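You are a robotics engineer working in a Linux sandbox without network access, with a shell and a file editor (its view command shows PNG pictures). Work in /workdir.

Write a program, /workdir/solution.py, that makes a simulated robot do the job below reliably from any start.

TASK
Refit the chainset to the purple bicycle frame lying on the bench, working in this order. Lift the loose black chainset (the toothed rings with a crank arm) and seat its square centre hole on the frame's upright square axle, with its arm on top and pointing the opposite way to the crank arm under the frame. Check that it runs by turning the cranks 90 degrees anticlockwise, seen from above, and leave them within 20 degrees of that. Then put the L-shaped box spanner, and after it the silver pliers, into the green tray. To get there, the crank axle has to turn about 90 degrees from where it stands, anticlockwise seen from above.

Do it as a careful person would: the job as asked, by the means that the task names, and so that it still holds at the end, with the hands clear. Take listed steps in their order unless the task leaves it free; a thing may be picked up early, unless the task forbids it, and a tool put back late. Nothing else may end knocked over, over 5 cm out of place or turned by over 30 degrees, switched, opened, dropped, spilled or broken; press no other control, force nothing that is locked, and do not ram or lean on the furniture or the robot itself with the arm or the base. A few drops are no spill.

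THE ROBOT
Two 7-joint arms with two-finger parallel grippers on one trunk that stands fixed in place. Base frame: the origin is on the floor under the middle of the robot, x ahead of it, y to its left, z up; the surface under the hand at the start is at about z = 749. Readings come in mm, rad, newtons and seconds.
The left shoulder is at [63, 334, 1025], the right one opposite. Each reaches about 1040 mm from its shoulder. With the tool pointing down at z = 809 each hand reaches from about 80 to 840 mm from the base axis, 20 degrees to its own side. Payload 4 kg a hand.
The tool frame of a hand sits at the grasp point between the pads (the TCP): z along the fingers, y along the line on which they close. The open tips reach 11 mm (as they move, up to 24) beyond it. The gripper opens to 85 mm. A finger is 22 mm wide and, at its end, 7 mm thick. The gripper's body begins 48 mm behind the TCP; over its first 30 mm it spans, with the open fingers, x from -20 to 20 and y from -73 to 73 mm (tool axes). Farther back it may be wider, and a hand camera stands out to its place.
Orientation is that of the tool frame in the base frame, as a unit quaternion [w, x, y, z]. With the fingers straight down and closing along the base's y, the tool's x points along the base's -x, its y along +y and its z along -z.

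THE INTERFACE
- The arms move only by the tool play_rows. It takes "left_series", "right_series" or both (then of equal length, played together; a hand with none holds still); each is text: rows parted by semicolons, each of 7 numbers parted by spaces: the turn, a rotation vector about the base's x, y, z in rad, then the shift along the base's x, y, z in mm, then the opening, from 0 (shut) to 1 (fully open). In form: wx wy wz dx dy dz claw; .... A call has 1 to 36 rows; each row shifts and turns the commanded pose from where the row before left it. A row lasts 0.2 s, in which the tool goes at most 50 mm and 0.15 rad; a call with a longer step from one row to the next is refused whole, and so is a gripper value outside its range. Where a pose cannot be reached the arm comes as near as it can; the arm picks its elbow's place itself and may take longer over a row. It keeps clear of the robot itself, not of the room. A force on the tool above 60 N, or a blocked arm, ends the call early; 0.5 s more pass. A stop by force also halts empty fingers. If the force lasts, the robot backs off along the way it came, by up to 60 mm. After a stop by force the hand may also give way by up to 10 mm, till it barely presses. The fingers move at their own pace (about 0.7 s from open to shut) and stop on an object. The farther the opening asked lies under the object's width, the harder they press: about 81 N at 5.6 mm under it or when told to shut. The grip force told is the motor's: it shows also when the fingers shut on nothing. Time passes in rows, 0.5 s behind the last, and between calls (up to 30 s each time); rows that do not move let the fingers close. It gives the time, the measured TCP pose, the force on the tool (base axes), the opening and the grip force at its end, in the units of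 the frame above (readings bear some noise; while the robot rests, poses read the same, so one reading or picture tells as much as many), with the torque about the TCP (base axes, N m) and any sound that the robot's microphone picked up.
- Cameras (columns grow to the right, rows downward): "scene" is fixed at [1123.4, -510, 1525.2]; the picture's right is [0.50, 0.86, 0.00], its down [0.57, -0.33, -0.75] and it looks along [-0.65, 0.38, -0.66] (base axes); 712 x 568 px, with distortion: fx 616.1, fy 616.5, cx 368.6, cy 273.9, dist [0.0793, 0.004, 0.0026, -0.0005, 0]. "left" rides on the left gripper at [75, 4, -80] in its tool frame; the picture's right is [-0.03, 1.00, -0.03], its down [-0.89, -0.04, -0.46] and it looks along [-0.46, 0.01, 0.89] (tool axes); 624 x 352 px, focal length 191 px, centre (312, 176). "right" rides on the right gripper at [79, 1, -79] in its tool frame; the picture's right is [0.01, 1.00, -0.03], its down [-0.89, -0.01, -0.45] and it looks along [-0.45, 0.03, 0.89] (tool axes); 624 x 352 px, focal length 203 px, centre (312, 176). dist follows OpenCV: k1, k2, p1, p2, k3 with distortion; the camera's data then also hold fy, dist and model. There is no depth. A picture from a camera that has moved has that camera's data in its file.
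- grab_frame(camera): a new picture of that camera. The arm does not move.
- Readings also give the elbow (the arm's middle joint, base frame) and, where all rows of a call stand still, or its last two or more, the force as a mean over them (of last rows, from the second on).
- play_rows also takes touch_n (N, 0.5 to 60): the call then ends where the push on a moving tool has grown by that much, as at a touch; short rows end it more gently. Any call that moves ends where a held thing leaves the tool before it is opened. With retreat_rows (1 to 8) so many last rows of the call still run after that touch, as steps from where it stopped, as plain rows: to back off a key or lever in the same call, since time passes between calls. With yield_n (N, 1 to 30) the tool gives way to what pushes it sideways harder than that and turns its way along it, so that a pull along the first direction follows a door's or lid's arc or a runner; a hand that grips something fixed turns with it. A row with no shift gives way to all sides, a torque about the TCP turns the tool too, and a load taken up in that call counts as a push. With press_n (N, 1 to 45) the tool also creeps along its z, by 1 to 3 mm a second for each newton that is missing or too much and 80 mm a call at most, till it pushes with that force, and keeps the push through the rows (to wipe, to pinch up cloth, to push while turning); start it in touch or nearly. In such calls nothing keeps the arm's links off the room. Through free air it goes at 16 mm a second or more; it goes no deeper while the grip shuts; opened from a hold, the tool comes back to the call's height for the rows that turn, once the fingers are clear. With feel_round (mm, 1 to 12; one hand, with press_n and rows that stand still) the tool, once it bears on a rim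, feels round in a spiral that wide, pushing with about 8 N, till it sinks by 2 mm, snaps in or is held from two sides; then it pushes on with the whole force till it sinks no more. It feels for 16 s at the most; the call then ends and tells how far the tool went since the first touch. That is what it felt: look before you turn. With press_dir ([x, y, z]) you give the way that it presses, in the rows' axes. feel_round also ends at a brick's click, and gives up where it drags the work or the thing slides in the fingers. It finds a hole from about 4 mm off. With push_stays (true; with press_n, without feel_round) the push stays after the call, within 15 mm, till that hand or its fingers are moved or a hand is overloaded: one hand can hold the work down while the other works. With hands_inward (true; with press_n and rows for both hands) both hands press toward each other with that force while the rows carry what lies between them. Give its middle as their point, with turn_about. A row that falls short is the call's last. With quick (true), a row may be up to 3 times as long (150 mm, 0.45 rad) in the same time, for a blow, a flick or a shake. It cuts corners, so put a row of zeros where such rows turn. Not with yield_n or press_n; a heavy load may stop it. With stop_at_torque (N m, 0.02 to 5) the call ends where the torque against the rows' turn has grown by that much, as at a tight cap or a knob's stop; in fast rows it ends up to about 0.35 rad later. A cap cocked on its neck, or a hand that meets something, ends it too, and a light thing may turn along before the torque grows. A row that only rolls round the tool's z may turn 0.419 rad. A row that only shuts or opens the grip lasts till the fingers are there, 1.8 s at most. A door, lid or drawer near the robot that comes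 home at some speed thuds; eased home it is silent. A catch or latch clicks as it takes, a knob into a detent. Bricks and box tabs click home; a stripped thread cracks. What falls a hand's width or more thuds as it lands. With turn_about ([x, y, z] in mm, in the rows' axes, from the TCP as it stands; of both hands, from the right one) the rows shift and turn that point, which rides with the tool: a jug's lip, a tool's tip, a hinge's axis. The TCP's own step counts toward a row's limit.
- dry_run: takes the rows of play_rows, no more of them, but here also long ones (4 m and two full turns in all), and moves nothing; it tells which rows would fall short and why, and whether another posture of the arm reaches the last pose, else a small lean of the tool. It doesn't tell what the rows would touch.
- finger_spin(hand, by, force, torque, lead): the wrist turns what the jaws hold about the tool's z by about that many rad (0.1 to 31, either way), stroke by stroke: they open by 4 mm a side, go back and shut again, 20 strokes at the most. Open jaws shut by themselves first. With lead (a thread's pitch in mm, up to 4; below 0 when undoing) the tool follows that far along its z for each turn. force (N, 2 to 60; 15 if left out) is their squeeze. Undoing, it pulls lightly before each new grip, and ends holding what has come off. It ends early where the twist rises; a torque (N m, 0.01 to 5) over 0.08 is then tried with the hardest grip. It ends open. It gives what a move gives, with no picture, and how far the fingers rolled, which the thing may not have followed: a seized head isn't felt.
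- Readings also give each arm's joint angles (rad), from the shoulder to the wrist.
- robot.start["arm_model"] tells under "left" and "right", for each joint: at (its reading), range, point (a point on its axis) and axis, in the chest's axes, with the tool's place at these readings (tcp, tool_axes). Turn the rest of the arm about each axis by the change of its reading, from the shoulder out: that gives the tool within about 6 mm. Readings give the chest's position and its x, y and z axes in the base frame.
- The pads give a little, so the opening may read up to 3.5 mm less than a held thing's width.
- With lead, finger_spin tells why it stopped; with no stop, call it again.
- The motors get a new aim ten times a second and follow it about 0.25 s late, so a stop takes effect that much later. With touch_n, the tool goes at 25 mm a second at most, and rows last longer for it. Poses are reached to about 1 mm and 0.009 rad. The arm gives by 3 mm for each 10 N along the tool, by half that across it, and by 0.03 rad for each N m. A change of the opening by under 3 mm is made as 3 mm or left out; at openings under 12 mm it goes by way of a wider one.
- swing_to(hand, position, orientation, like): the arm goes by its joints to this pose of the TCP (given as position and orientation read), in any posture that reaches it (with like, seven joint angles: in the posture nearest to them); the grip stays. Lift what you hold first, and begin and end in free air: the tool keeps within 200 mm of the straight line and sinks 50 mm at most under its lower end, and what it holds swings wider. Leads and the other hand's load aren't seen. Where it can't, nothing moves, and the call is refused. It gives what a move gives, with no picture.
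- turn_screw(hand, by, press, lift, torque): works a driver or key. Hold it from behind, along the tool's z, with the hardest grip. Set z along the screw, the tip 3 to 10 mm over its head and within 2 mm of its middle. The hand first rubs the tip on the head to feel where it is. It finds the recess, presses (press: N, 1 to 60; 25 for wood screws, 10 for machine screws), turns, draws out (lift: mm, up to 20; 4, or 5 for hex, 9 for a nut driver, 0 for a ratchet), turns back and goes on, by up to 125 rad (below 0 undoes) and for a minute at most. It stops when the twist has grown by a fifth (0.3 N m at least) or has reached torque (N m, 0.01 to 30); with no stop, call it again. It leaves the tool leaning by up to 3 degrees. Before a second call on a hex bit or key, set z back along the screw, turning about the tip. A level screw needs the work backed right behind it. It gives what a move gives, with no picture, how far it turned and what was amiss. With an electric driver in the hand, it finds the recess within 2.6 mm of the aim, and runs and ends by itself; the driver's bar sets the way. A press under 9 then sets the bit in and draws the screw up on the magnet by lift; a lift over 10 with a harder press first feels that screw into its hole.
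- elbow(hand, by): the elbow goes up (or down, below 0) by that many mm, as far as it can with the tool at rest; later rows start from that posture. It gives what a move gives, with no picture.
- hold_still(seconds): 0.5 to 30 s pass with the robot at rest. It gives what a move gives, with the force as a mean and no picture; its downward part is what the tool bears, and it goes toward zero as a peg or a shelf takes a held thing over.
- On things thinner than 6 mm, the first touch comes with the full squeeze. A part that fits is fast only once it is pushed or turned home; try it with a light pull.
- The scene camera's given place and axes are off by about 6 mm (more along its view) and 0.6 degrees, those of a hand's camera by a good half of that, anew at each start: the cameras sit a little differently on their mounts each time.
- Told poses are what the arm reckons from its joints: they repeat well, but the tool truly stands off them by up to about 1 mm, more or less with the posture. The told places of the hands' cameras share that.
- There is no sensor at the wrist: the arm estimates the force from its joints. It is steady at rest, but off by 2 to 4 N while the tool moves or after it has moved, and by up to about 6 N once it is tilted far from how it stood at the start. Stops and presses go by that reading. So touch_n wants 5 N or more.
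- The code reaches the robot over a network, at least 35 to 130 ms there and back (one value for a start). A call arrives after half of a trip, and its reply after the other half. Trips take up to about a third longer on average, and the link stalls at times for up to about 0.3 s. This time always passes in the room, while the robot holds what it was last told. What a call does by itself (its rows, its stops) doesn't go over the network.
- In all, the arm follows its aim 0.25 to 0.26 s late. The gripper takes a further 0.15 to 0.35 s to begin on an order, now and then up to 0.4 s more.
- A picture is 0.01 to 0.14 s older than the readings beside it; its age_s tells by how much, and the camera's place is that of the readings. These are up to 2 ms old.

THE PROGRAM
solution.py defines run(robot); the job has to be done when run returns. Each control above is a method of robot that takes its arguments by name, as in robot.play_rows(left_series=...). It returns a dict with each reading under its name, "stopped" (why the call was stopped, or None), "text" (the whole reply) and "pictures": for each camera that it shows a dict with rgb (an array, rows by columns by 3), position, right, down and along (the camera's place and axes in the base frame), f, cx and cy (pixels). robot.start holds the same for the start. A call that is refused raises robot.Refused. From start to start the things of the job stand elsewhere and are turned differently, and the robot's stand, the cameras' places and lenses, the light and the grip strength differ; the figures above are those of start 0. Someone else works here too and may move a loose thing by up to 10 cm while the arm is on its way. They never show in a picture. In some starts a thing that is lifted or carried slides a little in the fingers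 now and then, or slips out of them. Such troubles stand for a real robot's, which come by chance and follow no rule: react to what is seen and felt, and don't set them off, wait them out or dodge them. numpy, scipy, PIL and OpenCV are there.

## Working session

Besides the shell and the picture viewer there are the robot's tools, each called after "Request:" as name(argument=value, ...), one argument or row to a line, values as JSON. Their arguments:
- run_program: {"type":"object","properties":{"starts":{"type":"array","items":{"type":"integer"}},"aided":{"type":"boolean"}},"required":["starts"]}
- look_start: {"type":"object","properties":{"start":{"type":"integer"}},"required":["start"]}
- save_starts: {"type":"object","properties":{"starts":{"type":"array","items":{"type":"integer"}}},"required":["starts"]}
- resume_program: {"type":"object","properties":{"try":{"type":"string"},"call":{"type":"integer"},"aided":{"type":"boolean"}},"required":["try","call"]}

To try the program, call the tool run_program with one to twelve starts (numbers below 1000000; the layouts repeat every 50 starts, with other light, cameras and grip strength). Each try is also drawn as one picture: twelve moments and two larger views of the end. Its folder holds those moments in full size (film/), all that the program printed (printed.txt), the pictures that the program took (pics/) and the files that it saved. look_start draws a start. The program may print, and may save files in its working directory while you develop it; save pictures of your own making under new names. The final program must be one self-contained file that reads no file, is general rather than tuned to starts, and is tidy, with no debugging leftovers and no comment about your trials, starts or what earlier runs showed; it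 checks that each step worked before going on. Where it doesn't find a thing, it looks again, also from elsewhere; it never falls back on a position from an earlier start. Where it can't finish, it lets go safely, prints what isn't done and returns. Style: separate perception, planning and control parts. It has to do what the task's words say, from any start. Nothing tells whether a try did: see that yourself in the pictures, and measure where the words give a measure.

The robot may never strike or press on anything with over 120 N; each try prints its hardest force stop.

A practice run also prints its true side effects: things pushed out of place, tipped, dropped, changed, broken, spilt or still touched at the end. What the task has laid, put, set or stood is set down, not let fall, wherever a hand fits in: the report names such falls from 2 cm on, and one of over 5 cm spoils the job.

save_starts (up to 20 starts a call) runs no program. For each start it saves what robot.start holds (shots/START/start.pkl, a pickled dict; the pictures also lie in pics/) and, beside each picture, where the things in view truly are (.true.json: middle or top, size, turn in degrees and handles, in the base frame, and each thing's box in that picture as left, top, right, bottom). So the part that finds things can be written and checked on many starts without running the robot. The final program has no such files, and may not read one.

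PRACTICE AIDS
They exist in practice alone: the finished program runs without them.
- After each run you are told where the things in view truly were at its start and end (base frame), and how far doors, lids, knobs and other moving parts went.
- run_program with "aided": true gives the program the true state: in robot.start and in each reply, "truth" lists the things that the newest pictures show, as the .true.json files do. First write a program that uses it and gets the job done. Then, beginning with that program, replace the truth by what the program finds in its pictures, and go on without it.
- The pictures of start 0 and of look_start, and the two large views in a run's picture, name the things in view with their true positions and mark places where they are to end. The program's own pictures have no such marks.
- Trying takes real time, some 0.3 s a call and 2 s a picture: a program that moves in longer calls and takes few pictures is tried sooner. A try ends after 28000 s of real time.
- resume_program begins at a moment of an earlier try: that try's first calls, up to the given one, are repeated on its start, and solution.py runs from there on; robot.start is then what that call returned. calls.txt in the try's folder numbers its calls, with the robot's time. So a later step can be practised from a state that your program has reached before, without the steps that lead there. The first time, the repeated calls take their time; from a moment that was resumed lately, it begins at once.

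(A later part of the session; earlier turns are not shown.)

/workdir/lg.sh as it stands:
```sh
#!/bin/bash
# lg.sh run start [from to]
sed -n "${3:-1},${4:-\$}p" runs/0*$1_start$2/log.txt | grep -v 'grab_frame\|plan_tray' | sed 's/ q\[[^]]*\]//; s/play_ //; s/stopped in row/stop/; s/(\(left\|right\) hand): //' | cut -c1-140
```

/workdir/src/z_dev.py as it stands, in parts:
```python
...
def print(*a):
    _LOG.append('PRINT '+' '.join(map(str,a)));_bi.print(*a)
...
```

```bash
cd /workdir && for s in 4 29; do echo "== $s"; ./lg.sh 13 $s | awk '/Done: turning/{p=1} p' | grep -v 'n2  \(.*\) op85' | cut -c1-120; done
```

```text
== 4
PRINT Done: turning the cranks
56 t116 l n16  (499.3 560.2 1149.4 y-0.1 t0.3) op85.2 F[-2.1, -0.5, -1.0]  
    see_tray -> (569.7 249.1 756.2 y178.1 t0.0) s=0.92  0.1s
    see_tool -> (366.2 -229.5 756.2 y-95.4 t0.0) s=0.87  0.8s
59 t124 l n25  (367.6 -229.9 841.3 y84.7 t0.2) op85.2 F[-1.6, -0.8, -0.1]  
    see_tool_closely -> (365.8 -232.4 756.2 y-93.7 t0.0) s=0.67  0.1s
62 t127 l n2  (365.5 -232.6 817.7 y86.5 t0.3) op43.2 F[-1.7, -1.9, -1.0]  
63 t131 l n28 {'touch_n': 6} (366.3 -232.6 777.3 y85.9 t0.1) op43.2 F[-1.4, -0.2, 1.4] stop 14 the force on t 
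64 t131 l n1  (365.3 -232.9 780.9 y85.9 t0.1) op43.2 F[-0.8, -0.6, -0.7]  
65 t133 l n2  (366.1 -232.7 780.8 y86.0 t0.3) op19.2 F[-1.5, 0.6, -0.2]  
66 t135 l n24  (366.1 -232.0 868.9 y86.0 t0.3) op0.0 F[-0.8, -1.0, -0.4] stop 4 the held thing  
PRINT Setback: the left arm stopped: stop 4 the held thing left the tool; the commanded pose is now the measured one
67 t136 l n2  (365.9 -232.3 869.2 y86.0 t0.3) op16.1 F[-0.7, -0.7, -0.4]  
68 t138 l n4  (365.7 -231.7 958.9 y86.0 t0.1) op16.1 F[-1.3, 0.5, -0.8]  
70 t145 l n23  (499.9 560.5 1149.7 y0.0 t0.1) op85.2 F[-2.0, -1.1, -0.4]  
    see_tray -> (570.0 249.5 756.2 y178.2 t0.0) s=0.87  0.1s
    see_tool -> (370.2 -231.0 756.2 y-101.6 t0.0) s=0.82  0.8s
73 t153 l n26  (370.5 -231.0 841.8 y78.2 t0.2) op85.2 F[-1.3, -0.4, -1.3]  
    see_tool_closely -> (369.5 -233.5 756.2 y-99.5 t0.0) s=0.69  0.1s
76 t156 l n2  (370.2 -233.1 816.7 y80.8 t0.3) op43.7 F[-0.5, -0.1, -0.3]  
77 t160 l n28 {'touch_n': 6} (369.8 -234.6 777.2 y80.2 t0.1) op43.7 F[-1.0, -0.8, -0.2] stop 17 the force on t 
78 t161 l n1  (369.1 -234.1 780.5 y80.2 t0.1) op43.7 F[-0.6, -0.6, -1.3]  
79 t162 l n2  (369.3 -234.0 780.3 y80.2 t0.2) op19.2 F[-0.8, -1.0, -1.2]  
80 t164 l n24  (369.1 -233.9 857.6 y80.2 t0.1) op0.0 F[-0.7, 0.5, -0.5] stop 4 the held thing  
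PRINT Setback: the left arm stopped: stop 4 the held thing left the tool; the commanded pose is now the measured one
81 t165 l n2  (369.8 -234.5 856.8 y80.2 t0.1) op16.1 F[-0.7, 0.3, -0.6]  
82 t166 l n4  (369.6 -233.9 947.5 y80.2 t0.1) op16.1 F[-1.4, -0.1, -1.0]  
84 t174 l n23  (498.3 560.4 1149.4 y-0.2 t0.4) op85.2 F[-0.9, -0.3, -1.6]  
    see_tray -> (569.8 249.8 756.2 y178.3 t0.0) s=0.79  0.1s
    see_tool -> (370.0 -232.2 756.2 y-106.5 t0.0) s=0.77  0.9s
87 t182 l n26  (369.4 -231.8 841.0 y73.6 t0.3) op85.2 F[-2.0, -0.1, -0.3]  
    see_tool_closely -> (369.8 -234.7 756.2 y-103.8 t0.0) s=0.72  0.1s
90 t184 l n2  (370.4 -234.6 816.8 y76.1 t0.3) op43.7 F[-1.4, 0.0, 0.0]  
91 t188 l n28 {'touch_n': 6} (369.6 -234.4 776.9 y76.5 t0.1) op43.7 F[-1.2, -0.6, 0.9] stop 16 the force on t 
92 t189 l n1  (369.9 -234.6 780.5 y76.6 t0.3) op43.7 F[-1.1, -1.6, -0.9]  
93 t191 l n2  (370.1 -234.4 780.7 y76.5 t0.2) op19.2 F[-1.5, -1.8, -0.3]  
94 t196 l n25  (557.4 225.3 874.7 y10.3 t0.3) op19.2 F[-1.5, -1.3, -3.6]  
    see_tray_again -> (569.6 242.5 756.2 y178.7 t0.0) s=0.80  0.1s
96 t198 l n3  (556.2 217.7 839.7 y10.6 t0.3) op19.2 F[-0.9, -1.2, -2.4]  
97 t202 l n32 {'touch_n': 8} (558.0 217.8 784.7 y10.6 t0.1) op19.2 F[-2.2, 0.4, -2.5] stop 19 the force on t 
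98 t203 l n2  (558.1 217.8 784.8 y10.6 t0.1) op34.8 F[-2.0, 0.1, -0.4]  
99 t205 l n4  (557.1 217.1 874.7 y10.7 t0.1) op34.8 F[-1.1, -1.1, -1.1]  
    see_tool_closely -> (554.2 214.5 759.2 y-168.2 t0.0) s=0.71  0.1s
PRINT Done: putting the box spanner into the tray
102 t211 l n16  (500.1 560.8 1149.7 y0.2 t0.0) op85.2 F[-1.3, 0.1, -0.4]  
    see_tray -> (569.9 250.0 756.2 y178.2 t0.0) s=0.73  0.1s
    see_tool -> (469.0 -495.0 756.2 y124.7 t0.0) s=0.94  2.7s
105 t218 r n13  (550.5 -125.4 1076.4 y-0.1 t0.2) op85.2 F[0.6, 0.2, 0.4]  
107 t222 r n16  (479.9 -511.9 841.5 y-55.2 t0.3) op85.2 F[-0.5, 0.7, 0.9]  
    see_tool_closely -> (469.1 -494.9 756.2 y124.7 t0.0) s=0.97  0.3s
110 t225 r n2  (480.3 -511.5 817.1 y-55.2 t0.3) op40.1 F[-0.4, 0.4, 1.2]  
111 t229 r n28 {'touch_n': 6} (480.8 -511.4 778.0 y-55.2 t0.1) op40.3 F[0.1, -0.9, 1.5] stop 15 the force on  
112 t230 r n1  (479.8 -512.0 780.9 y-55.3 t0.1) op40.3 F[0.7, -0.2, -0.5]  
113 t232 r n2  (480.1 -512.3 781.1 y-55.2 t0.1) op16.8 F[0.7, -0.2, -0.1]  
114 t238 r n29  (545.1 -101.3 871.3 y134.5 t0.2) op16.8 F[0.6, -1.2, -1.7]  
115 t239 r n3  (544.4 -102.9 837.2 y135.3 t0.3) op16.8 F[-0.3, 0.5, -2.2]  
116 t244 r n32 {'touch_n': 8} (544.5 -101.1 781.3 y134.8 t0.1) op16.8 F[-0.3, -0.5, -1.9] stop 20 the force on  
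117 t245 r n2  (543.7 -101.5 781.2 y134.8 t0.1) op32.4 F[-0.2, 0.0, -0.3]  
118 t247 r n4  (544.4 -102.0 871.7 y134.8 t0.0) op32.4 F[-0.4, -0.3, 0.4]  
    see_tool_closely -> (560.1 -118.0 756.2 y-45.2 t0.0) s=0.95  0.3s
121 t254 r n25  (499.3 -559.1 1149.3 y-0.0 t0.4) op85.2 F[-0.2, 0.7, 0.6]  
122 t260 l n23  (544.7 -103.3 841.2 y-45.2 t0.0) op85.2 F[-2.0, -0.1, -0.1]  
    see_tool_closely -> (559.5 -118.5 756.2 y-44.9 t0.0) s=0.95  0.3s
125 t264 l n2  (545.1 -103.7 817.4 y-45.2 t0.0) op39.6 F[-1.5, -0.9, -1.3]  
126 t267 l n28 {'touch_n': 6} (545.3 -104.8 777.7 y-44.7 t0.1) op39.6 F[-2.5, -0.1, 1.2] stop 15 the force on t 
127 t268 l n1  (545.3 -105.2 781.0 y-44.7 t0.0) op39.6 F[-2.1, -0.2, -0.5]  
128 t270 l n2  (546.0 -104.4 780.8 y-44.7 t0.0) op0.0 F[-1.9, -0.1, -0.4]  
PRINT Setback: the fingers shut to 0 mm, which does not fit the thing
129 t271 l n2  (546.0 -104.4 780.8 y-44.7 t0.0) op16.1 F[-1.8, -0.2, -0.4]  
130 t273 l n4  (545.6 -104.4 871.2 y-44.7 t0.0) op16.1 F[-1.3, -0.7, -0.5]  
132 t280 l n22  (500.0 559.9 1149.8 y-0.3 t0.1) op85.2 F[-2.0, -0.1, -0.9]  
    see_tray -> (569.5 249.8 756.2 y178.2 t0.0) s=0.72  0.2s
    see_tool -> (486.4 -59.5 756.2 y-50.0 t0.0) s=0.94  2.7s
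135 t288 l n22  (473.6 -45.6 841.2 y-49.5 t0.3) op85.2 F[-2.7, -1.0, -0.5]  
    see_tool_closely -> (484.1 -59.6 756.2 y-48.9 t0.0) s=0.95  0.3s
138 t291 l n2  (470.8 -44.1 816.9 y-49.0 t0.4) op40.3 F[-0.6, -0.8, -1.0]  
139 t295 l n28 {'touch_n': 6} (470.5 -45.6 777.8 y-49.1 t0.3) op40.3 F[-1.8, -0.2, -0.1] stop 16 the force on t 
140 t296 l n1  (470.8 -45.1 781.1 y-49.0 t0.4) op40.3 F[-1.4, -0.2, -1.2]  
141 t297 l n2  (470.8 -44.8 781.3 y-49.1 t0.4) op16.8 F[-1.0, 1.0, -0.5]  
142 t302 l n20  (550.2 275.0 873.9 y-1.5 t0.1) op16.8 F[-1.5, -0.5, -2.4]  
    see_tray_again -> (569.9 243.9 756.2 y178.0 t0.0) s=0.57  0.0s
144 t303 l n3  (550.4 269.5 839.9 y-2.1 t0.1) op16.8 F[-2.2, -0.3, -2.9]  
145 t308 l n32 {'touch_n': 8} (551.6 269.2 785.0 y-2.1 t0.5) op16.8 F[-0.7, 0.1, -2.5] stop 20 the force on t 
146 t309 l n2  (551.5 269.3 785.0 y-2.1 t0.1) op33.1 F[-0.8, 0.3, -1.0]  
147 t310 l n4  (551.0 269.4 874.7 y-1.9 t0.2) op33.1 F[-1.7, 0.5, -1.7]  
    see_tool_closely -> (573.3 266.8 759.2 y-2.0 t0.0) s=0.93  0.3s
PRINT Done: putting the pliers into the tray
150 t316 l n15  (499.9 559.9 1149.9 y0.1 t0.2) op85.2 F[-0.4, -1.0, -0.3]  
== 29
PRINT Done: turning the cranks
51 t94 l n15  (500.1 560.6 1150.3 y0.0 t0.0) op85.2 F[-0.6, -0.4, 0.2]  
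    see_tray -> (516.9 259.3 758.0 y175.6 t0.0) s=0.87  0.1s
    see_tool -> (396.7 -199.9 758.0 y-90.6 t0.0) s=0.84  0.9s
54 t101 r n20  (396.7 -200.2 843.3 y89.5 t0.1) op85.2 F[-0.2, 1.3, -1.0]  
    see_tool_closely -> (399.0 -204.4 758.0 y-89.8 t0.0) s=0.81  0.1s
57 t104 r n2  (398.8 -204.7 818.4 y90.0 t0.3) op43.2 F[0.0, -0.3, 0.5]  
58 t107 r n28 {'touch_n': 6} (397.9 -204.2 780.3 y90.5 t0.3) op43.2 F[0.5, -0.9, 0.8] stop 14 the force on  
59 t108 r n1  (399.5 -204.5 783.2 y90.3 t0.4) op43.2 F[1.4, 1.0, -1.2]  
60 t109 r n2  (399.0 -204.1 783.3 y90.3 t0.3) op19.2 F[-0.1, 0.7, -0.8]  
61 t114 r n20  (478.8 232.2 877.2 y175.5 t0.2) op19.2 F[0.0, -0.1, -5.7]  
    rejected (518.2 252.9 758.0 y175.6 t0.0) s=0.40
    see_tray_again -> None  0.0s
PRINT Setback: the tray is no longer where it was seen
63 t121 r n34  (398.1 -204.6 822.5 y90.6 t0.4) op18.8 F[2.1, -1.3, -2.3]  
64 t125 r n28 {'touch_n': 12} (399.3 -203.4 783.3 y90.3 t1.1) op18.8 F[-0.1, -0.9, 1.4] stop 16 the force on  
65 t126 r n2  (399.2 -203.8 783.4 y90.2 t0.5) op34.4 F[0.1, -0.6, -0.5]  
66 t128 r n4  (399.6 -203.7 873.3 y90.2 t0.5) op34.4 F[0.5, 0.3, 0.2]  
    see_tray -> (517.1 259.1 758.0 y175.7 t0.0) s=0.86  0.1s
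69 t134 r n20  (500.4 -560.4 1149.3 y0.0 t0.3) op85.2 F[2.1, -1.8, -1.7]  
    see_tool -> (398.4 -199.9 758.0 y-90.2 t0.0) s=0.86  0.8s
71 t141 r n20  (397.8 -199.8 844.2 y89.9 t0.2) op85.2 F[0.6, -0.7, 0.3]  
    see_tool_closely -> (400.7 -203.0 758.0 y-90.1 t0.0) s=0.77  0.1s
74 t144 r n2  (400.9 -203.6 818.0 y89.8 t0.5) op43.2 F[0.6, -1.8, -1.8]  
75 t147 r n28 {'touch_n': 6} (400.6 -202.6 780.3 y89.8 t0.1) op43.2 F[0.4, 0.3, 0.9] stop 14 the force on  
76 t148 r n1  (400.9 -202.6 783.4 y89.7 t0.2) op43.2 F[0.9, 1.6, -0.4]  
77 t149 r n2  (400.9 -202.5 783.3 y89.7 t0.1) op19.2 F[1.7, 2.5, -0.1]  
78 t154 r n20  (479.2 232.2 877.0 y175.5 t0.2) op19.2 F[1.8, -0.5, -1.3]  
    see_tray_again -> (517.7 252.9 758.0 y175.6 t0.0) s=0.41  0.0s
80 t155 r n3  (479.3 226.0 840.7 y175.5 t0.3) op19.2 F[0.0, 0.3, -3.7]  
81 t160 r n32 {'touch_n': 8} (479.7 226.6 787.4 y176.0 t0.2) op19.2 F[0.1, -0.2, 0.4] stop 19 the force on  
82 t161 r n2  (479.0 226.1 787.4 y176.0 t0.2) op34.8 F[-0.1, -1.0, 1.2]  
83 t162 r n4  (479.2 226.1 878.0 y176.0 t0.2) op34.8 F[0.8, -1.1, 1.5]  
    see_tool_closely -> (479.8 224.1 761.0 y-4.3 t0.0) s=0.87  0.1s
PRINT Done: putting the box spanner into the tray
    see_tray -> (514.1 259.3 758.0 y176.1 t0.0) s=0.83  0.1s
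87 t172 r n30  (500.2 -561.3 1148.8 y0.2 t0.0) op85.2 F[-1.4, 1.3, -2.4]  
    see_tool -> (451.3 -478.9 758.0 y-72.6 t0.0) s=0.95  2.4s
89 t178 r n14  (533.3 -87.4 1078.6 y0.2 t0.3) op85.2 F[0.7, 0.1, -2.2]  
91 t182 r n17  (445.5 -460.2 843.4 y-73.0 t0.1) op85.2 F[-1.5, 0.1, -0.9]  
    see_tool_closely -> (454.6 -472.7 758.0 y-73.1 t0.0) s=0.96  0.3s
94 t185 r n2  (449.0 -452.4 818.3 y-73.0 t0.1) op40.0 F[-0.4, -0.4, -1.8]  
95 t188 r n28 {'touch_n': 6} (449.4 -454.5 780.5 y-73.0 t0.1) op40.0 F[1.1, 0.4, 2.0] stop 14 the force on  
96 t189 r n1  (449.1 -454.1 783.5 y-73.0 t0.1) op40.0 F[0.6, -0.5, -1.8]  
97 t191 r n2  (448.8 -453.6 784.6 y-73.0 t0.3) op18.0 F[0.7, -0.3, -2.4]  
98 t195 r n19  (519.3 -34.2 873.1 y-0.1 t0.2) op16.8 F[0.5, 0.5, -1.5]  
99 t196 r n3  (518.7 -33.3 838.6 y-0.1 t0.2) op16.8 F[2.2, 0.8, -3.4]  
100 t200 r n32 {'touch_n': 8} (519.2 -33.8 784.4 y0.3 t0.4) op16.8 F[0.6, 0.9, -1.4] stop 18 the force on  
101 t202 r n2  (519.3 -33.7 784.5 y0.3 t0.4) op32.8 F[0.8, 0.3, -0.9]  
102 t203 r n4  (518.8 -33.8 874.4 y0.3 t0.4) op32.8 F[2.1, 0.9, -0.9]  
103 t205 r n2  (518.8 -33.8 874.2 y0.3 t0.4) op84.8 F[2.1, 0.9, -0.6]  
    see_tool_closely -> (536.9 -34.0 758.0 y-0.6 t0.0) s=0.96  0.3s
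105 t210 r n20  (499.9 -560.8 1149.4 y-0.0 t0.3) op84.8 F[-0.2, -0.5, -0.4]  
106 t217 l n31  (517.2 -32.6 842.4 y179.5 t0.1) op85.2 F[-3.1, -1.0, 2.0]  
    see_tool_closely -> (541.8 -33.9 758.0 y-0.8 t0.0) s=0.96  0.3s
109 t220 l n2  (522.3 -33.4 819.0 y179.0 t0.2) op40.4 F[-1.4, -1.8, 0.4]  
110 t224 l n28 {'touch_n': 6} (521.7 -33.7 780.3 y179.3 t0.4) op40.4 F[-2.3, -0.9, 2.3] stop 15 the force on t 
111 t224 l n1  (522.1 -33.7 783.9 y179.3 t0.3) op40.4 F[-2.2, -2.4, 0.2]  
112 t226 l n2  (521.8 -33.7 783.9 y179.4 t0.3) op16.8 F[-2.7, -2.1, 0.0]  
113 t227 l n36  (522.0 -33.9 873.3 y179.3 t0.3) op0.0 F[-2.1, -0.3, -0.8] stop 4 the held thing  
PRINT Setback: the left arm stopped: stop 4 the held thing left the tool; the commanded pose is now the measured one
114 t229 l n2  (521.9 -33.9 873.3 y179.3 t0.3) op15.9 F[-2.5, -0.1, -0.9]  
115 t230 l n4  (521.4 -34.1 964.1 y179.3 t0.3) op15.9 F[-0.9, 0.2, -1.1]  
117 t239 l n29  (501.7 561.6 1150.6 y0.2 t0.3) op85.2 F[-0.9, -1.6, -0.3]  
    see_tray -> (517.2 259.3 758.0 y175.6 t0.0) s=0.86  0.1s
    see_tool -> (535.6 -8.2 758.0 y7.3 t0.0) s=0.76  2.6s
120 t248 l n30  (514.5 -9.9 842.4 y-172.8 t0.3) op85.2 F[-3.4, -1.1, 0.6]  
    see_tool_closely -> (533.1 -1.3 758.0 y8.3 t0.0) s=0.96  0.3s
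123 t251 l n2  (513.2 -4.4 819.2 y-171.9 t0.3) op40.4 F[-2.0, -1.0, 2.4]  
124 t254 l n28 {'touch_n': 6} (513.9 -5.2 789.2 y-171.3 t0.6) op40.4 F[-0.8, -0.6, 1.7] stop 11 the force on t 
125 t256 l n22 {'touch_n': 10} (513.5 -4.5 789.5 y-172.0 t0.3) op40.4 F[-3.6, -2.0, 1.2] stop 6 the force on th 
126 t256 l n1  (513.1 -3.8 792.3 y-172.0 t0.4) op40.4 F[-1.4, -1.8, 0.3]  
127 t258 l n2  (513.2 -4.0 792.6 y-172.0 t0.4) op0.0 F[-1.7, -1.8, -0.5]  
PRINT Setback: the fingers shut to 0 mm, which does not fit the thing
128 t260 l n2  (513.2 -4.0 792.6 y-172.0 t0.4) op15.9 F[-1.8, -1.7, -0.6]  
129 t261 l n4  (512.9 -4.0 882.7 y-172.0 t0.5) op15.9 F[-0.2, -2.0, -0.8]  
131 t269 l n29  (499.6 560.3 1150.2 y0.2 t0.4) op85.2 F[-2.1, -2.7, -0.6]  
    see_tray -> (517.3 259.5 758.0 y175.6 t0.0) s=0.86  0.2s
    see_tool -> (473.5 -37.7 758.0 y5.5 t0.0) s=0.77  2.6s
134 t279 l n30  (453.3 -40.8 842.8 y-174.5 t0.3) op85.2 F[-0.6, -1.1, 1.2]  
    see_tool_closely -> (488.1 -27.6 758.0 y8.3 t0.0) s=0.96  0.3s
137 t282 l n2  (468.7 -30.6 819.1 y-171.7 t0.4) op40.0 F[-2.0, -1.1, 0.0]  
138 t285 l n28 {'touch_n': 6} (467.5 -31.0 780.6 y-171.7 t0.2) op40.0 F[-0.9, -1.4, 1.1] stop 15 the force on t 
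139 t286 l n1  (468.4 -30.5 783.6 y-171.7 t0.2) op40.0 F[-1.7, -1.1, -0.5]  
140 t288 l n2  (468.2 -30.5 783.5 y-171.7 t0.3) op16.8 F[-2.9, -1.1, -0.5]  
141 t294 l n27  (538.9 282.6 876.0 y-4.4 t0.3) op16.8 F[-0.3, -2.1, -2.2]  
    see_tray_again -> (491.9 254.5 758.0 y175.3 t0.0) s=0.76  0.1s
PRINT Setback: the tray is no longer where it was seen
143 t302 l n36  (467.8 -30.3 849.4 y-171.5 t0.3) op16.8 F[-2.3, -0.4, -1.9]  
144 t303 l n2  (468.0 -30.2 824.7 y-171.6 t0.3) op16.8 F[-1.7, 0.1, -3.0]  
145 t307 l n29 {'touch_n': 12} (468.8 -30.8 783.5 y-171.6 t0.2) op16.8 F[-1.5, 0.4, -0.9] stop 18 the force on t 
146 t308 l n2  (467.6 -30.3 783.8 y-171.7 t0.2) op32.5 F[-1.5, -0.2, 1.6]  
147 t310 l n4  (467.7 -30.7 874.1 y-171.6 t0.3) op32.5 F[-1.3, -1.8, -1.2]  
149 t318 l n30  (501.0 561.2 1149.0 y-0.1 t0.2) op85.2 F[-2.8, -2.3, -0.1]  
    see_tray -> (517.1 259.3 758.0 y175.5 t0.0) s=0.87  0.2s
    see_tool -> (476.8 -39.2 758.0 y4.7 t0.0) s=0.80  2.6s
152 t328 l n30  (456.8 -41.4 844.3 y-175.3 t0.2) op85.2 F[-2.7, -1.0, -2.0]  
    see_tool_closely -> (488.9 -28.9 758.0 y7.5 t0.0) s=0.96  0.3s
155 t331 l n2  (469.0 -31.6 818.6 y-172.7 t0.2) op40.0 F[-2.9, -3.3, 1.2]  
156 t334 l n28 {'touch_n': 6} (469.1 -32.1 780.5 y-172.5 t0.3) op40.0 F[-2.1, -1.6, 2.9] stop 14 the force on t 
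157 t335 l n1  (469.0 -32.0 783.9 y-172.5 t0.3) op40.0 F[0.1, -0.8, 0.7]  
158 t336 l n2  (468.8 -32.0 783.8 y-172.5 t0.4) op16.8 F[-1.4, -0.5, 1.3]  
159 t342 l n28  (539.8 282.9 876.7 y-4.5 t0.4) op16.8 F[-2.5, 0.1, -2.4]  
    see_tray_again -> (511.9 252.8 758.0 y175.3 t0.0) s=0.90  0.1s
161 t344 l n3  (533.4 276.6 841.8 y-4.5 t0.2) op16.8 F[-2.0, -2.0, -1.5]  
162 t348 l n32 {'touch_n': 8} (534.0 277.0 787.8 y-4.5 t0.3) op16.8 F[-1.2, -1.4, -2.1] stop 19 the force on t 
163 t350 l n2  (533.3 276.1 787.9 y-4.5 t0.2) op32.5 F[-0.8, -1.2, 1.2]  
164 t351 l n4  (533.7 276.7 878.4 y-4.5 t0.2) op32.5 F[-2.3, -1.6, -0.1]  
165 t353 l n2  (533.7 276.7 878.2 y-4.5 t0.2) op84.8 F[-2.4, -1.6, -0.1]  
    see_tool_closely -> (510.2 279.2 761.0 y174.4 t0.0) s=0.92  0.3s
PRINT Done: putting the pliers into the tray
167 t357 l n15  (500.1 560.4 1149.6 y-0.1 t0.2) op84.8 F[-1.9, -1.4, -0.4]  
```

```bash
cd /workdir && cat src/b_shapes.py | sed -n 1,212p
```

```text
# ======================================================================================
# Shapes: what the things look like from above, each in its own frame
# ======================================================================================

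# A stretch of outline: points, and normals that point to the side where `channel` is higher.
# An edge that is not `signed` may have either side brighter, as on polished steel.
Edge = namedtuple("Edge", "points normals channel signed")
# A shape's parts are edges; one of which less than `least_shown` is in view counts as partly missing.
Shape = namedtuple("Shape", "parts reach least_shown")


def circle(radius, z, angles, centre=(0.0, 0.0)):
    normals = np.array([direction(a) for a in angles])
    return normals * radius + [centre[0], centre[1], z], normals


def line(corners, spacing):
    """Even samples along a polyline of (x, y, z, ...) rows, with normals to its right."""
    corners = np.array(corners, float)
    steps = np.diff(corners[:, :2], axis=0)
    marks = np.r_[0.0, np.cumsum(np.linalg.norm(steps, axis=1))]
    count = max(1, round(marks[-1] / spacing))
    along = (np.arange(count) + 0.5) * marks[-1] / count
    samples = np.stack([np.interp(along, marks, column) for column in corners.T], axis=1)
    normals = [direction(bearing(steps[k - 1]) - 90.0) for k in np.searchsorted(marks, along)]
    return samples, np.array(normals)


def joined(*outlines):
    return tuple(np.vstack(arrays) for arrays in zip(*outlines))


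def tube(spine, spacing):
    """Both sides of a tube whose spine is a list of (x, y, z, radius)."""
    samples, normals = line(spine, spacing)
    return joined(*[(samples[:, :3] + side * normals * samples[:, 3:], side * normals)
                    for side in (1, -1)])


def rectangle(half_x, half_y, z, corner, spacing):
    sides = []
    for angle, out, half in zip((0, 90, 180, 270), (half_x, half_y) * 2, (half_y, half_x) * 2):
        side = line([(out, corner - half, z), (out, half - corner, z)], spacing)
        sides.append([array @ about_z(angle).T for array in side])
    return joined(*sides)


def mirrored(outline):
    return tuple(array * [1, -1, 1] for array in outline)


def darker(outline):
    return Edge(outline[0], outline[1], "light", True)


def richer(outline, channel):
    return Edge(outline[0], -outline[1], channel, True)


def steel(outline):
    return richer(outline, "cool")


def either(outline):
    return Edge(outline[0], outline[1], "light", False)


def together(*edges):
    return Edge(*joined(*[edge[:2] for edge in edges]), *edges[0][2:])


def balls(*spines):
    """Spheres, as rows of (x, y, z, radius), that fill tubes with these spines."""
    return np.vstack([np.linspace(a, b, 2 + int(np.linalg.norm(np.subtract(a, b)) / 14))
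                      for spine in spines for a, b in zip(spine, spine[1:])])


def placed(spheres, pose):
    return np.c_[pose.apply(spheres[:, :3]), spheres[:, 3]]


def shape(least_shown=0.45, **parts):
    reach = max(np.linalg.norm(edge.points[:, :2], axis=1).max() for edge in parts.values())
    return Shape(parts, reach, least_shown)


# The frame, from the middle of the axle's top. The x axis points away from the bench's edge.
AXLE_HEIGHT = 190.0
FRAME_TUBES = {
    "down": [(30, -9, -77, 18), (125, -48, -77, 28), (400, -167, -77, 28)],
    "link": [(20, 18, -80, 15), (176, 145, -80, 15)],
    "seat": [(286, -80, -77, 18), (310, 50, -77, 20), (301, 180, -77, 20)],
    "upper_stay": [(30, 68, -60, 11), (-5, 125, -58, 12), (-31, 200, -55, 12), (-83, 385, -55, 10)],
}
FRAME_EXTRAS = [
    [(30, 68, -110, 12), (-25, 170, -140, 12), (-70, 300, -165, 12), (-108, 430, -180, 14)],
    [(176, 145, -62, 12), (-85, 445, -55, 14), (-140, 496, -42, 22), (-208, 532, -50, 28)],
    [(-150, 490, -42, 22), (-200, 495, -45, 26), (-204, 452, -62, 26)],
    [(-7, 337, -39, 6), (-30, 490, -35, 6), (-100, 545, -35, 6), (-172, 528, -37, 14)],
    [(0, 0, -170, 24), (0, 0, -20, 24)],
]
FRAME = shape(**{name: richer(tube(spine, 14), "purple") for name, spine in FRAME_TUBES.items()})
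FRAME_BODY = balls(*FRAME_TUBES.values(), *FRAME_EXTRAS)

# The axle's square end, and the crank under the frame with x along its arm.
AXLE = shape(end=together(darker(rectangle(4.0, 4.0, 0, 0.8, 0.9)), richer(rectangle(5.75, 5.75, 0, 1.2, 1.3), "light")),
             cup=either(circle(22.5, -35.1, range(0, 360, 12))))
LOWER_CRANK = shape(arm=darker(joined(tube([(60, 0, -151, 13), (146, 0, -149, 10.5)], 5),
                                      circle(15.0, -145, range(-130, 131, 20), (163, 0)))))
LOWER_CRANK_BODY = balls([(0, 0, -158, 18), (163, 0, -153, 15)])

# The chainset, from the middle of the hub's top, with x along its arm.
HUB_WIDTH = 36.0
HUB_DEPTH = 33.0
RING_FACE_DEPTH = 9.0
RING_RADIUS = 101.3
CRANK_ARM = [(102, 0, 5, 13.5), (128, 0, 8, 12.6), (156, 0, 10, 11.5)]
CRANK_LENGTH = 170.0
STUD_ANGLES = (59.2, 131.2, 203.2, 275.2)


def studs(pitch_radius, z, radius):
    return joined(*[circle(radius, z, range(0, 360, 45), pitch_radius * direction(angle))
                    for angle in STUD_ANGLES])


GAP_ANGLES = [a for a in range(20, 335, 4) if min(abs(a - s) for s in STUD_ANGLES) > 6]
RING = shape(guard=darker(circle(RING_RADIUS, -11.0, range(16, 345, 4))),
             gap=richer(circle(92.4, -15.6, GAP_ANGLES), "light"))
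BOLTS = richer(studs(87.2, -7.15, 3.57), "light")
RIVETS = richer(studs(48.1, -11.2, 2.28), "light")
CHAINSET_FAR = shape(**RING.parts, bolts=BOLTS, rivets=RIVETS, arm=darker(joined(
    tube(CRANK_ARM, 4), circle(15.0, 12, range(-110, 111, 20), (CRANK_LENGTH, 0)))))
CLOSE_PARTS = {"ring": together(*RING.parts.values()), "studs": together(BOLTS, RIVETS)}
CHAINSET_NEAR = shape(0.25, **CLOSE_PARTS, hole=either(rectangle(6.13, 6.13, 0, 1.2, 1.0)))
CHAINSET_SEATED = shape(0.25, **CLOSE_PARTS, bore=darker(rectangle(4.0, 4.0, -1.5, 0.8, 0.9)))
CHAINSET_BODY = balls([(0, 0, -15, 18), (CRANK_LENGTH, 0, 5, 16)],
                      [(*(91 * direction(a))[:2], -15, 11) for a in range(0, 361, 15)],
                      [(*(55 * direction(a))[:2], -20, 14) for a in range(0, 361, 30)])

# The tray and the tools, from the surface that they lie on, with x along them.
TRAY_HALF = np.array([170.0, 85.0])
TRAY_HEIGHT = 40.0
TRAY_FLOOR = 3.0
TRAY_WALL = 6.0
TRAY = shape(rim=richer(rectangle(*TRAY_HALF, TRAY_HEIGHT - 2, 12, 7), "green"))

PLIERS_HANDLE = tube([(-126, 16.4, 5, 4.5), (-110, 18.2, 5, 4.5), (-92, 17.9, 5, 4.5),
                      (-72, 13.8, 5, 4.5), (-50, 7.5, 5, 4.5)], 6)
PLIERS_NECK = line([(-13, 5, 5), (-31, 7, 5), (-50, 12, 5)], 5)
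PLIERS_JAW = line([(62, 6.5, 8), (58, 9.5, 8), (46.5, 14.3, 8), (31, 17.6, 8), (16, 16.9, 8),
                   (2, 12.2, 8), (-5, 11, 8), (-10, 6.5, 8)], 4)
PLIERS_PIVOT = np.array([3.0, 0.0, 0.0])


def pliers(opened):
    """The pliers with their joint opened by so many degrees more than in the outlines."""
    def swung(outline, angle):
        return (outline[0] - PLIERS_PIVOT) @ about_z(angle).T + PLIERS_PIVOT, outline[1] @ about_z(angle).T

    handle, jaw = swung(joined(PLIERS_HANDLE, PLIERS_NECK), -opened / 2), swung(PLIERS_JAW, opened / 2)
    return shape(left=steel(handle), right=steel(mirrored(handle)), head=steel(joined(jaw, mirrored(jaw))))


SPANNER_OUTLINES = {
    "shaft": tube([(-58, 0, 15, 7), (80, 0, 15, 7)], 7),
    "socket": joined(tube([(88, 0, 15, 10.5), (112, 0, 15, 10.5)], 5),
                     line([(116, -7, 15), (116, 7, 15)], 3)),
    "bend": tube([(-60, 0, 16, 7), (-68, 2, 16, 7), (-75, 7, 16, 7), (-78, 15, 16, 7),
                  (-79, 30, 17, 7)], 5),
    "leg": joined(tube([(-79, 34, 18, 9.5), (-79, 48, 18, 9.5)], 4),
                  line([(-73, 52, 18), (-85, 52, 18)], 3)),
}
SPANNER = shape(**{name: steel(part) for name, part in SPANNER_OUTLINES.items()})
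SPANNER_FLIPPED = shape(**{name: steel(mirrored(part)) for name, part in SPANNER_OUTLINES.items()})

# `grip` is where along the tool the fingers take it, `width` how thick it is there.
Tool = namedtuple("Tool", "name shapes grip width")
BOX_SPANNER = Tool("box spanner", (SPANNER, SPANNER_FLIPPED), 0.0, 19.0)
SILVER_PLIERS = Tool("pliers", tuple(pliers(opened) for opened in (0, -3, -6, 4, 10, 18)), -20.0, 16.0)


def tool_body(model):
    points = np.vstack([edge.points for edge in model.parts.values()])[::3]
    return np.c_[points, np.full(len(points), 4.0)]


# The hand, a little open, in the tool frame: fingers, wrist, camera and the camera's bracket.
FINGERTIPS = np.array([(0, 23, 10, 12), (0, -23, 10, 12)], float)
HAND_BODY = np.vstack([FINGERTIPS] + [
    [(0, side * 26, -12, 14), (0, side * 38, -38, 22), (0, side * 42, -66, 26),
     (55, side * 25, -170, 28)] for side in (1, -1)] + [
    [(0, 0, z, 47) for z in range(-95, -320, -30)], [(70, 0, -85, 25), (50, 0, -120, 25)]])


def fingertip_reach(opening):
    """How far the fingertips stand beyond the TCP; they swing forward as they close."""
    return np.sqrt(57.15 ** 2 - (opening / 2 - 5.3) ** 2) - 33.15


def gripper_blocks(opening):
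    """Convex blocks, as corner points in the tool frame, that cover the gripper."""
    half, tip = opening / 2, fingertip_reach(opening)
    sections = [[(14, half - 2, half + 12, tip + 2), (14, half - 2, half + 14, tip - 42)],
                [(16, half - 2, half + 20, tip - 40), (21, half - 6, half + 32, tip - 66)],
                [(21, half - 6, half + 32, tip - 64), (21, 0, 70, -100)],
                [(34, 0, 40, -62), (38, 0, 42, -90)]]
    return [np.array([(sx * x, side * y, z) for x, inner, outer, z in block
                      for sx in (1, -1) for y in (inner, outer)])
            for block in sections for side in (1, -1)]
```

```bash
cd /workdir && cat src/z_dev.py && sed -n 63,68p runs/013_start4/calls.txt | cut -c1-250 && cat > solution.py <<'EOF'
import numpy as np
def run(robot):
    s='left' if robot.start['left_opening']<40 else 'right'
    def show(r): print(r['time_s'], r[s+'_position'], r[s+'_opening'], r[s+'_grasp_force'], r[s+'_contact_force'], r[s+'_torque'], r['stopped'], r.get('heard'))
    robot.grab_frame(camera=s)
    for k in range(9):
        r=robot.play_rows(**{s+'_series':'0 0 0 0 0 5 0; 0 0 0 0 0 5 0'}); show(r)
        if k in (1,4,8): robot.grab_frame(camera=s)
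    for k in range(3):
        r=robot.play_rows(**{s+'_series':'0 0 0 0 0 45 0; 0 0 0 0 0 -45 0;0 0 0 0 0 45 0; 0 0 0 0 0 -45 0'}); show(r)
    robot.grab_frame(camera=s)
EOF
```

```text
# ---------------------------------------------------------------- development wrapper
import pickle as _pk, time as _tm, traceback as _tb, builtins as _bi
_LOG=[];_REC=[];_ARGS=[]
def _fmt(v):
    if isinstance(v,Sighting): return '%s s=%.2f'%(_fmt(v.pose),v.score)
    if isinstance(v,Pose): return '(%.1f %.1f %.1f y%.1f t%.1f)'%(*v.p,v.yaw,v.slope)
    if isinstance(v,(tuple,list)): return '['+' '.join(_fmt(x) for x in v)+']'
    if isinstance(v,float): return '%.2f'%v
    return str(v)
def print(*a):
    _LOG.append('PRINT '+' '.join(map(str,a)));_bi.print(*a)
def _note(*a): _LOG.append('NOTE '+' '.join(map(_fmt,a)))
class _Spy:
    def __init__(s,r): s.r=r;s.start=r.start;s.Refused=r.Refused;s.n=0;s.keep('start',{},r.start)
    def keep(s,name,k,r):
        d=dict(r);d['pictures']={c:{a:b for a,b in p.items() if a!='rgb'} for c,p in r.get('pictures',{}).items()}
        _REC.append((s.n,name,k,d))
    def __getattr__(s,name):
        def f(**k):
            s.n+=1
            try: r=getattr(s.r,name)(**k)
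            except s.r.Refused as e:
                _LOG.append(f'{s.n} {name} REFUSED {e}');_REC.append((s.n,name,k,str(e)));raise
            s.keep(name,k,r)
            h=k.get('hand') or ('left' if 'left_series' in k else 'right' if 'right_series' in k else None)
            if h and h+'_position' in r:
                w,x,y,z=r[h+'_orientation'];P=Pose(r[h+'_position'],Rotation.from_quat([x,y,z,w]).as_matrix())
                o={a:b for a,b in k.items() if a in('touch_n','press_n','feel_round')}
                _LOG.append('%d t%.0f %s %s n%d %s %s op%.1f F%s q%s %s %s'%(s.n,r['time_s'],name[:5],h[0],k.get(h+'_series','').count(';')+1,o or '',_fmt(P),r[h+'_opening'],r[h+'_contact_force'],np.degrees(r[h+'_joint angles']).round().astype(int).tolist(),(r['stopped'] or '')[:45],r.get('heard','')))
            else: _LOG.append(f'{s.n} {name} {k}')
            return r
        return f
def _trace(name):
    g=globals()[name]
    def f(*a,**k):
        t=_tm.process_time();r=g(*a,**k);_ARGS.append((len(_REC)-1,name,[(x.p,x.R) if isinstance(x,Pose) else x.name if isinstance(x,Tool) else list(x.parts) if isinstance(x,Shape) else x if isinstance(x,float) else None for x in a]));_LOG.append('    %s -> %s  %.1fs'%(name,_fmt(r),_tm.process_time()-t));return r
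    globals()[name]=f
for _n in [n for n in list(globals()) if n.startswith('see_')]+['plan_hub_grip','plan_tray_place']: _trace(_n)
_cred=credible
def credible(s,l):
    if s.score<l:_LOG.append('    rejected '+_fmt(s))
    return _cred(s,l)
_look=Hand.look
def _lk(s,*a,**k):
    v=_look(s,*a,**k);_REC[-1][2]['err']=(s.pose.R@s.camera_error).tolist();return v
Hand.look=_lk
_run=run
def run(robot):
    np.set_printoptions(precision=1,suppress=True)
    spy=_Spy(robot)
    try: _run(spy)
    except Exception: print(_tb.format_exc())
    open('log.txt','w').write('\n'.join(_LOG)+'\n');_pk.dump(_REC,open('rec.pkl','wb'));_pk.dump(_ARGS,open('args.pkl','wb'))
63 130.7 s play_rows
64 131.4 s play_rows
65 133.2 s play_rows
66 134.6 s play_rows
67 136.1 s play_rows
68 137.5 s play_rows
```

Request:
resume_program(
  try="013_start4",
  call=65,
)

```text
start 4: the program ran to its end; ended at 147 s after 17 calls; force stops 0; side effects: none; picture: runs/014_start4/film.png
truly, at the start (base frame, mm): crank axle middle [723.0, 33.0, 823.0], turned to 4.6 degrees (shut 0.0, open 360.0); box spanner middle [383.0, -244.0, 768.0], turned -94.0 degrees; tool tray middle [566.0, 244.0, 775.0], turned 178.0 degrees; pliers middle [490.0, -522.0, 760.0], turned 40.0 degrees; chainset middle [650.0, -170.0, 829.0], turned -78.0 degrees; duct tape middle [663.0, -241.0, 779.0], turned -72.0 degrees; crank bolt middle [542.0, -9.0, 767.0], turned -94.0 degrees
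truly, at the end (base frame, mm): crank axle middle [761.0, 83.0, 823.0], turned to 102.1 degrees (shut 0.0, open 360.0); box spanner middle [384.0, -246.0, 768.0], turned -100.0 degrees; tool tray middle [567.0, 244.0, 775.0], turned 178.0 degrees; pliers middle [490.0, -522.0, 760.0], turned 40.0 degrees; crank bolt middle [542.0, -9.0, 767.0], turned -94.0 degrees; duct tape middle [663.0, -241.0, 779.0], turned -72.0 degrees; pliers handle middle [482.0, -519.0, 761.0], turned to -0.0 degrees (shut -6.0, open 32.0); spare pedal middle [395.0, -658.0, 766.0], turned -40.0 degrees; pedal middle [526.0, -717.0, 766.0], turned -4.0 degrees; spare pedal platform middle [359.0, -701.0, 766.0], turned to 0.0 degrees (shut 0.0, open 360.0); grease brush middle [625.0, -709.0, 761.0], turned -47.0 degrees; pedal platform middle [521.0, -772.0, 766.0], turned to 0.0 degrees (shut 0.0, open 360.0)
truly, parts that move: crank axle turns from 0 (shut) to 360 (open) degrees: 4.6 at the start, 4.6 to 102.1 on the way, 102.1 at the end; pliers handle turns from -6 (shut) to 32 (open) degrees: -0 at the start, -0 to -0 on the way, -0 at the end; spare pedal platform turns from 0 (shut) to 360 (open) degrees: 0 at the start, 0 to 0 on the way, 0 at the end; pedal platform turns from 0 (shut) to 360 (open) degrees: 0 at the start, 0 to 0 on the way, 0 at the end; swing arm turns from 0 (shut) to 4 (open) degrees: -0 at the start, -0 to -0 on the way, -0 at the end; derailleur cage turns from 0 (shut) to 70 (open) degrees: -0 at the start, -0 to -0 on the way, -0 at the end; ninth length of chain turns from -100 (shut) to 100 (open) degrees: -0 at the start, -0 to -0 on the way, -0 at the end; eighth length of chain turns from -100 (shut) to 100 (open) degrees: 0 at the start, 0 to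 0 on the way, 0 at the end
134.2 [365.8, -232.6, 791.6] 19.2 93.5 [-1.0, -0.1, -3.6] [0.17, -0.19, -0.06] None None
135.2 [366.1, -232.4, 800.9] 19.2 93.8 [-1.0, -0.4, -3.2] [0.18, -0.07, -0.13] None None
136.5 [366.0, -232.9, 811.1] 0.0 48.9 [-1.4, -0.4, -0.8] [0.13, -0.28, -0.01] stopped in row 2 (left hand): the held thing left the tool; the commanded pose is now the measured one None
137.4 [366.3, -233.1, 821.3] 0.0 68.5 [-1.4, 0.4, -1.7] [-0.12, -0.25, -0.04] None None
138.4 [365.9, -232.5, 831.1] 0.0 69.2 [-1.5, -0.6, -2.4] [0.01, -0.36, -0.18] None None
139.5 [365.9, -233.3, 841.5] 0.0 69.5 [-2.1, -1.4, -1.9] [0.43, -0.33, -0.07] None None
140.4 [366.1, -233.3, 851.3] 0.0 68.9 [-1.2, -0.3, -1.0] [-0.11, -0.32, -0.24] None None
141.4 [366.0, -233.1, 861.6] 0.0 69.3 [-1.4, -0.8, -1.7] [0.14, -0.36, -0.12] None None
142.4 [366.0, -232.8, 871.2] 0.0 69.6 [-1.6, 0.4, -1.3] [0.08, -0.34, -0.11] None None
143.9 [365.9, -232.7, 870.7] 0.0 69.6 [-0.4, -0.5, -0.3] [0.12, -0.15, -0.09] None None
145.5 [366.1, -232.9, 871.4] 0.0 69.3 [-1.7, -1.3, -0.9] [0.29, -0.51, 0.06] None None
147.0 [366.3, -232.5, 871.3] 0.0 69.0 [-0.7, -0.7, -1.0] [0.26, -0.41, 0.01] None None
```

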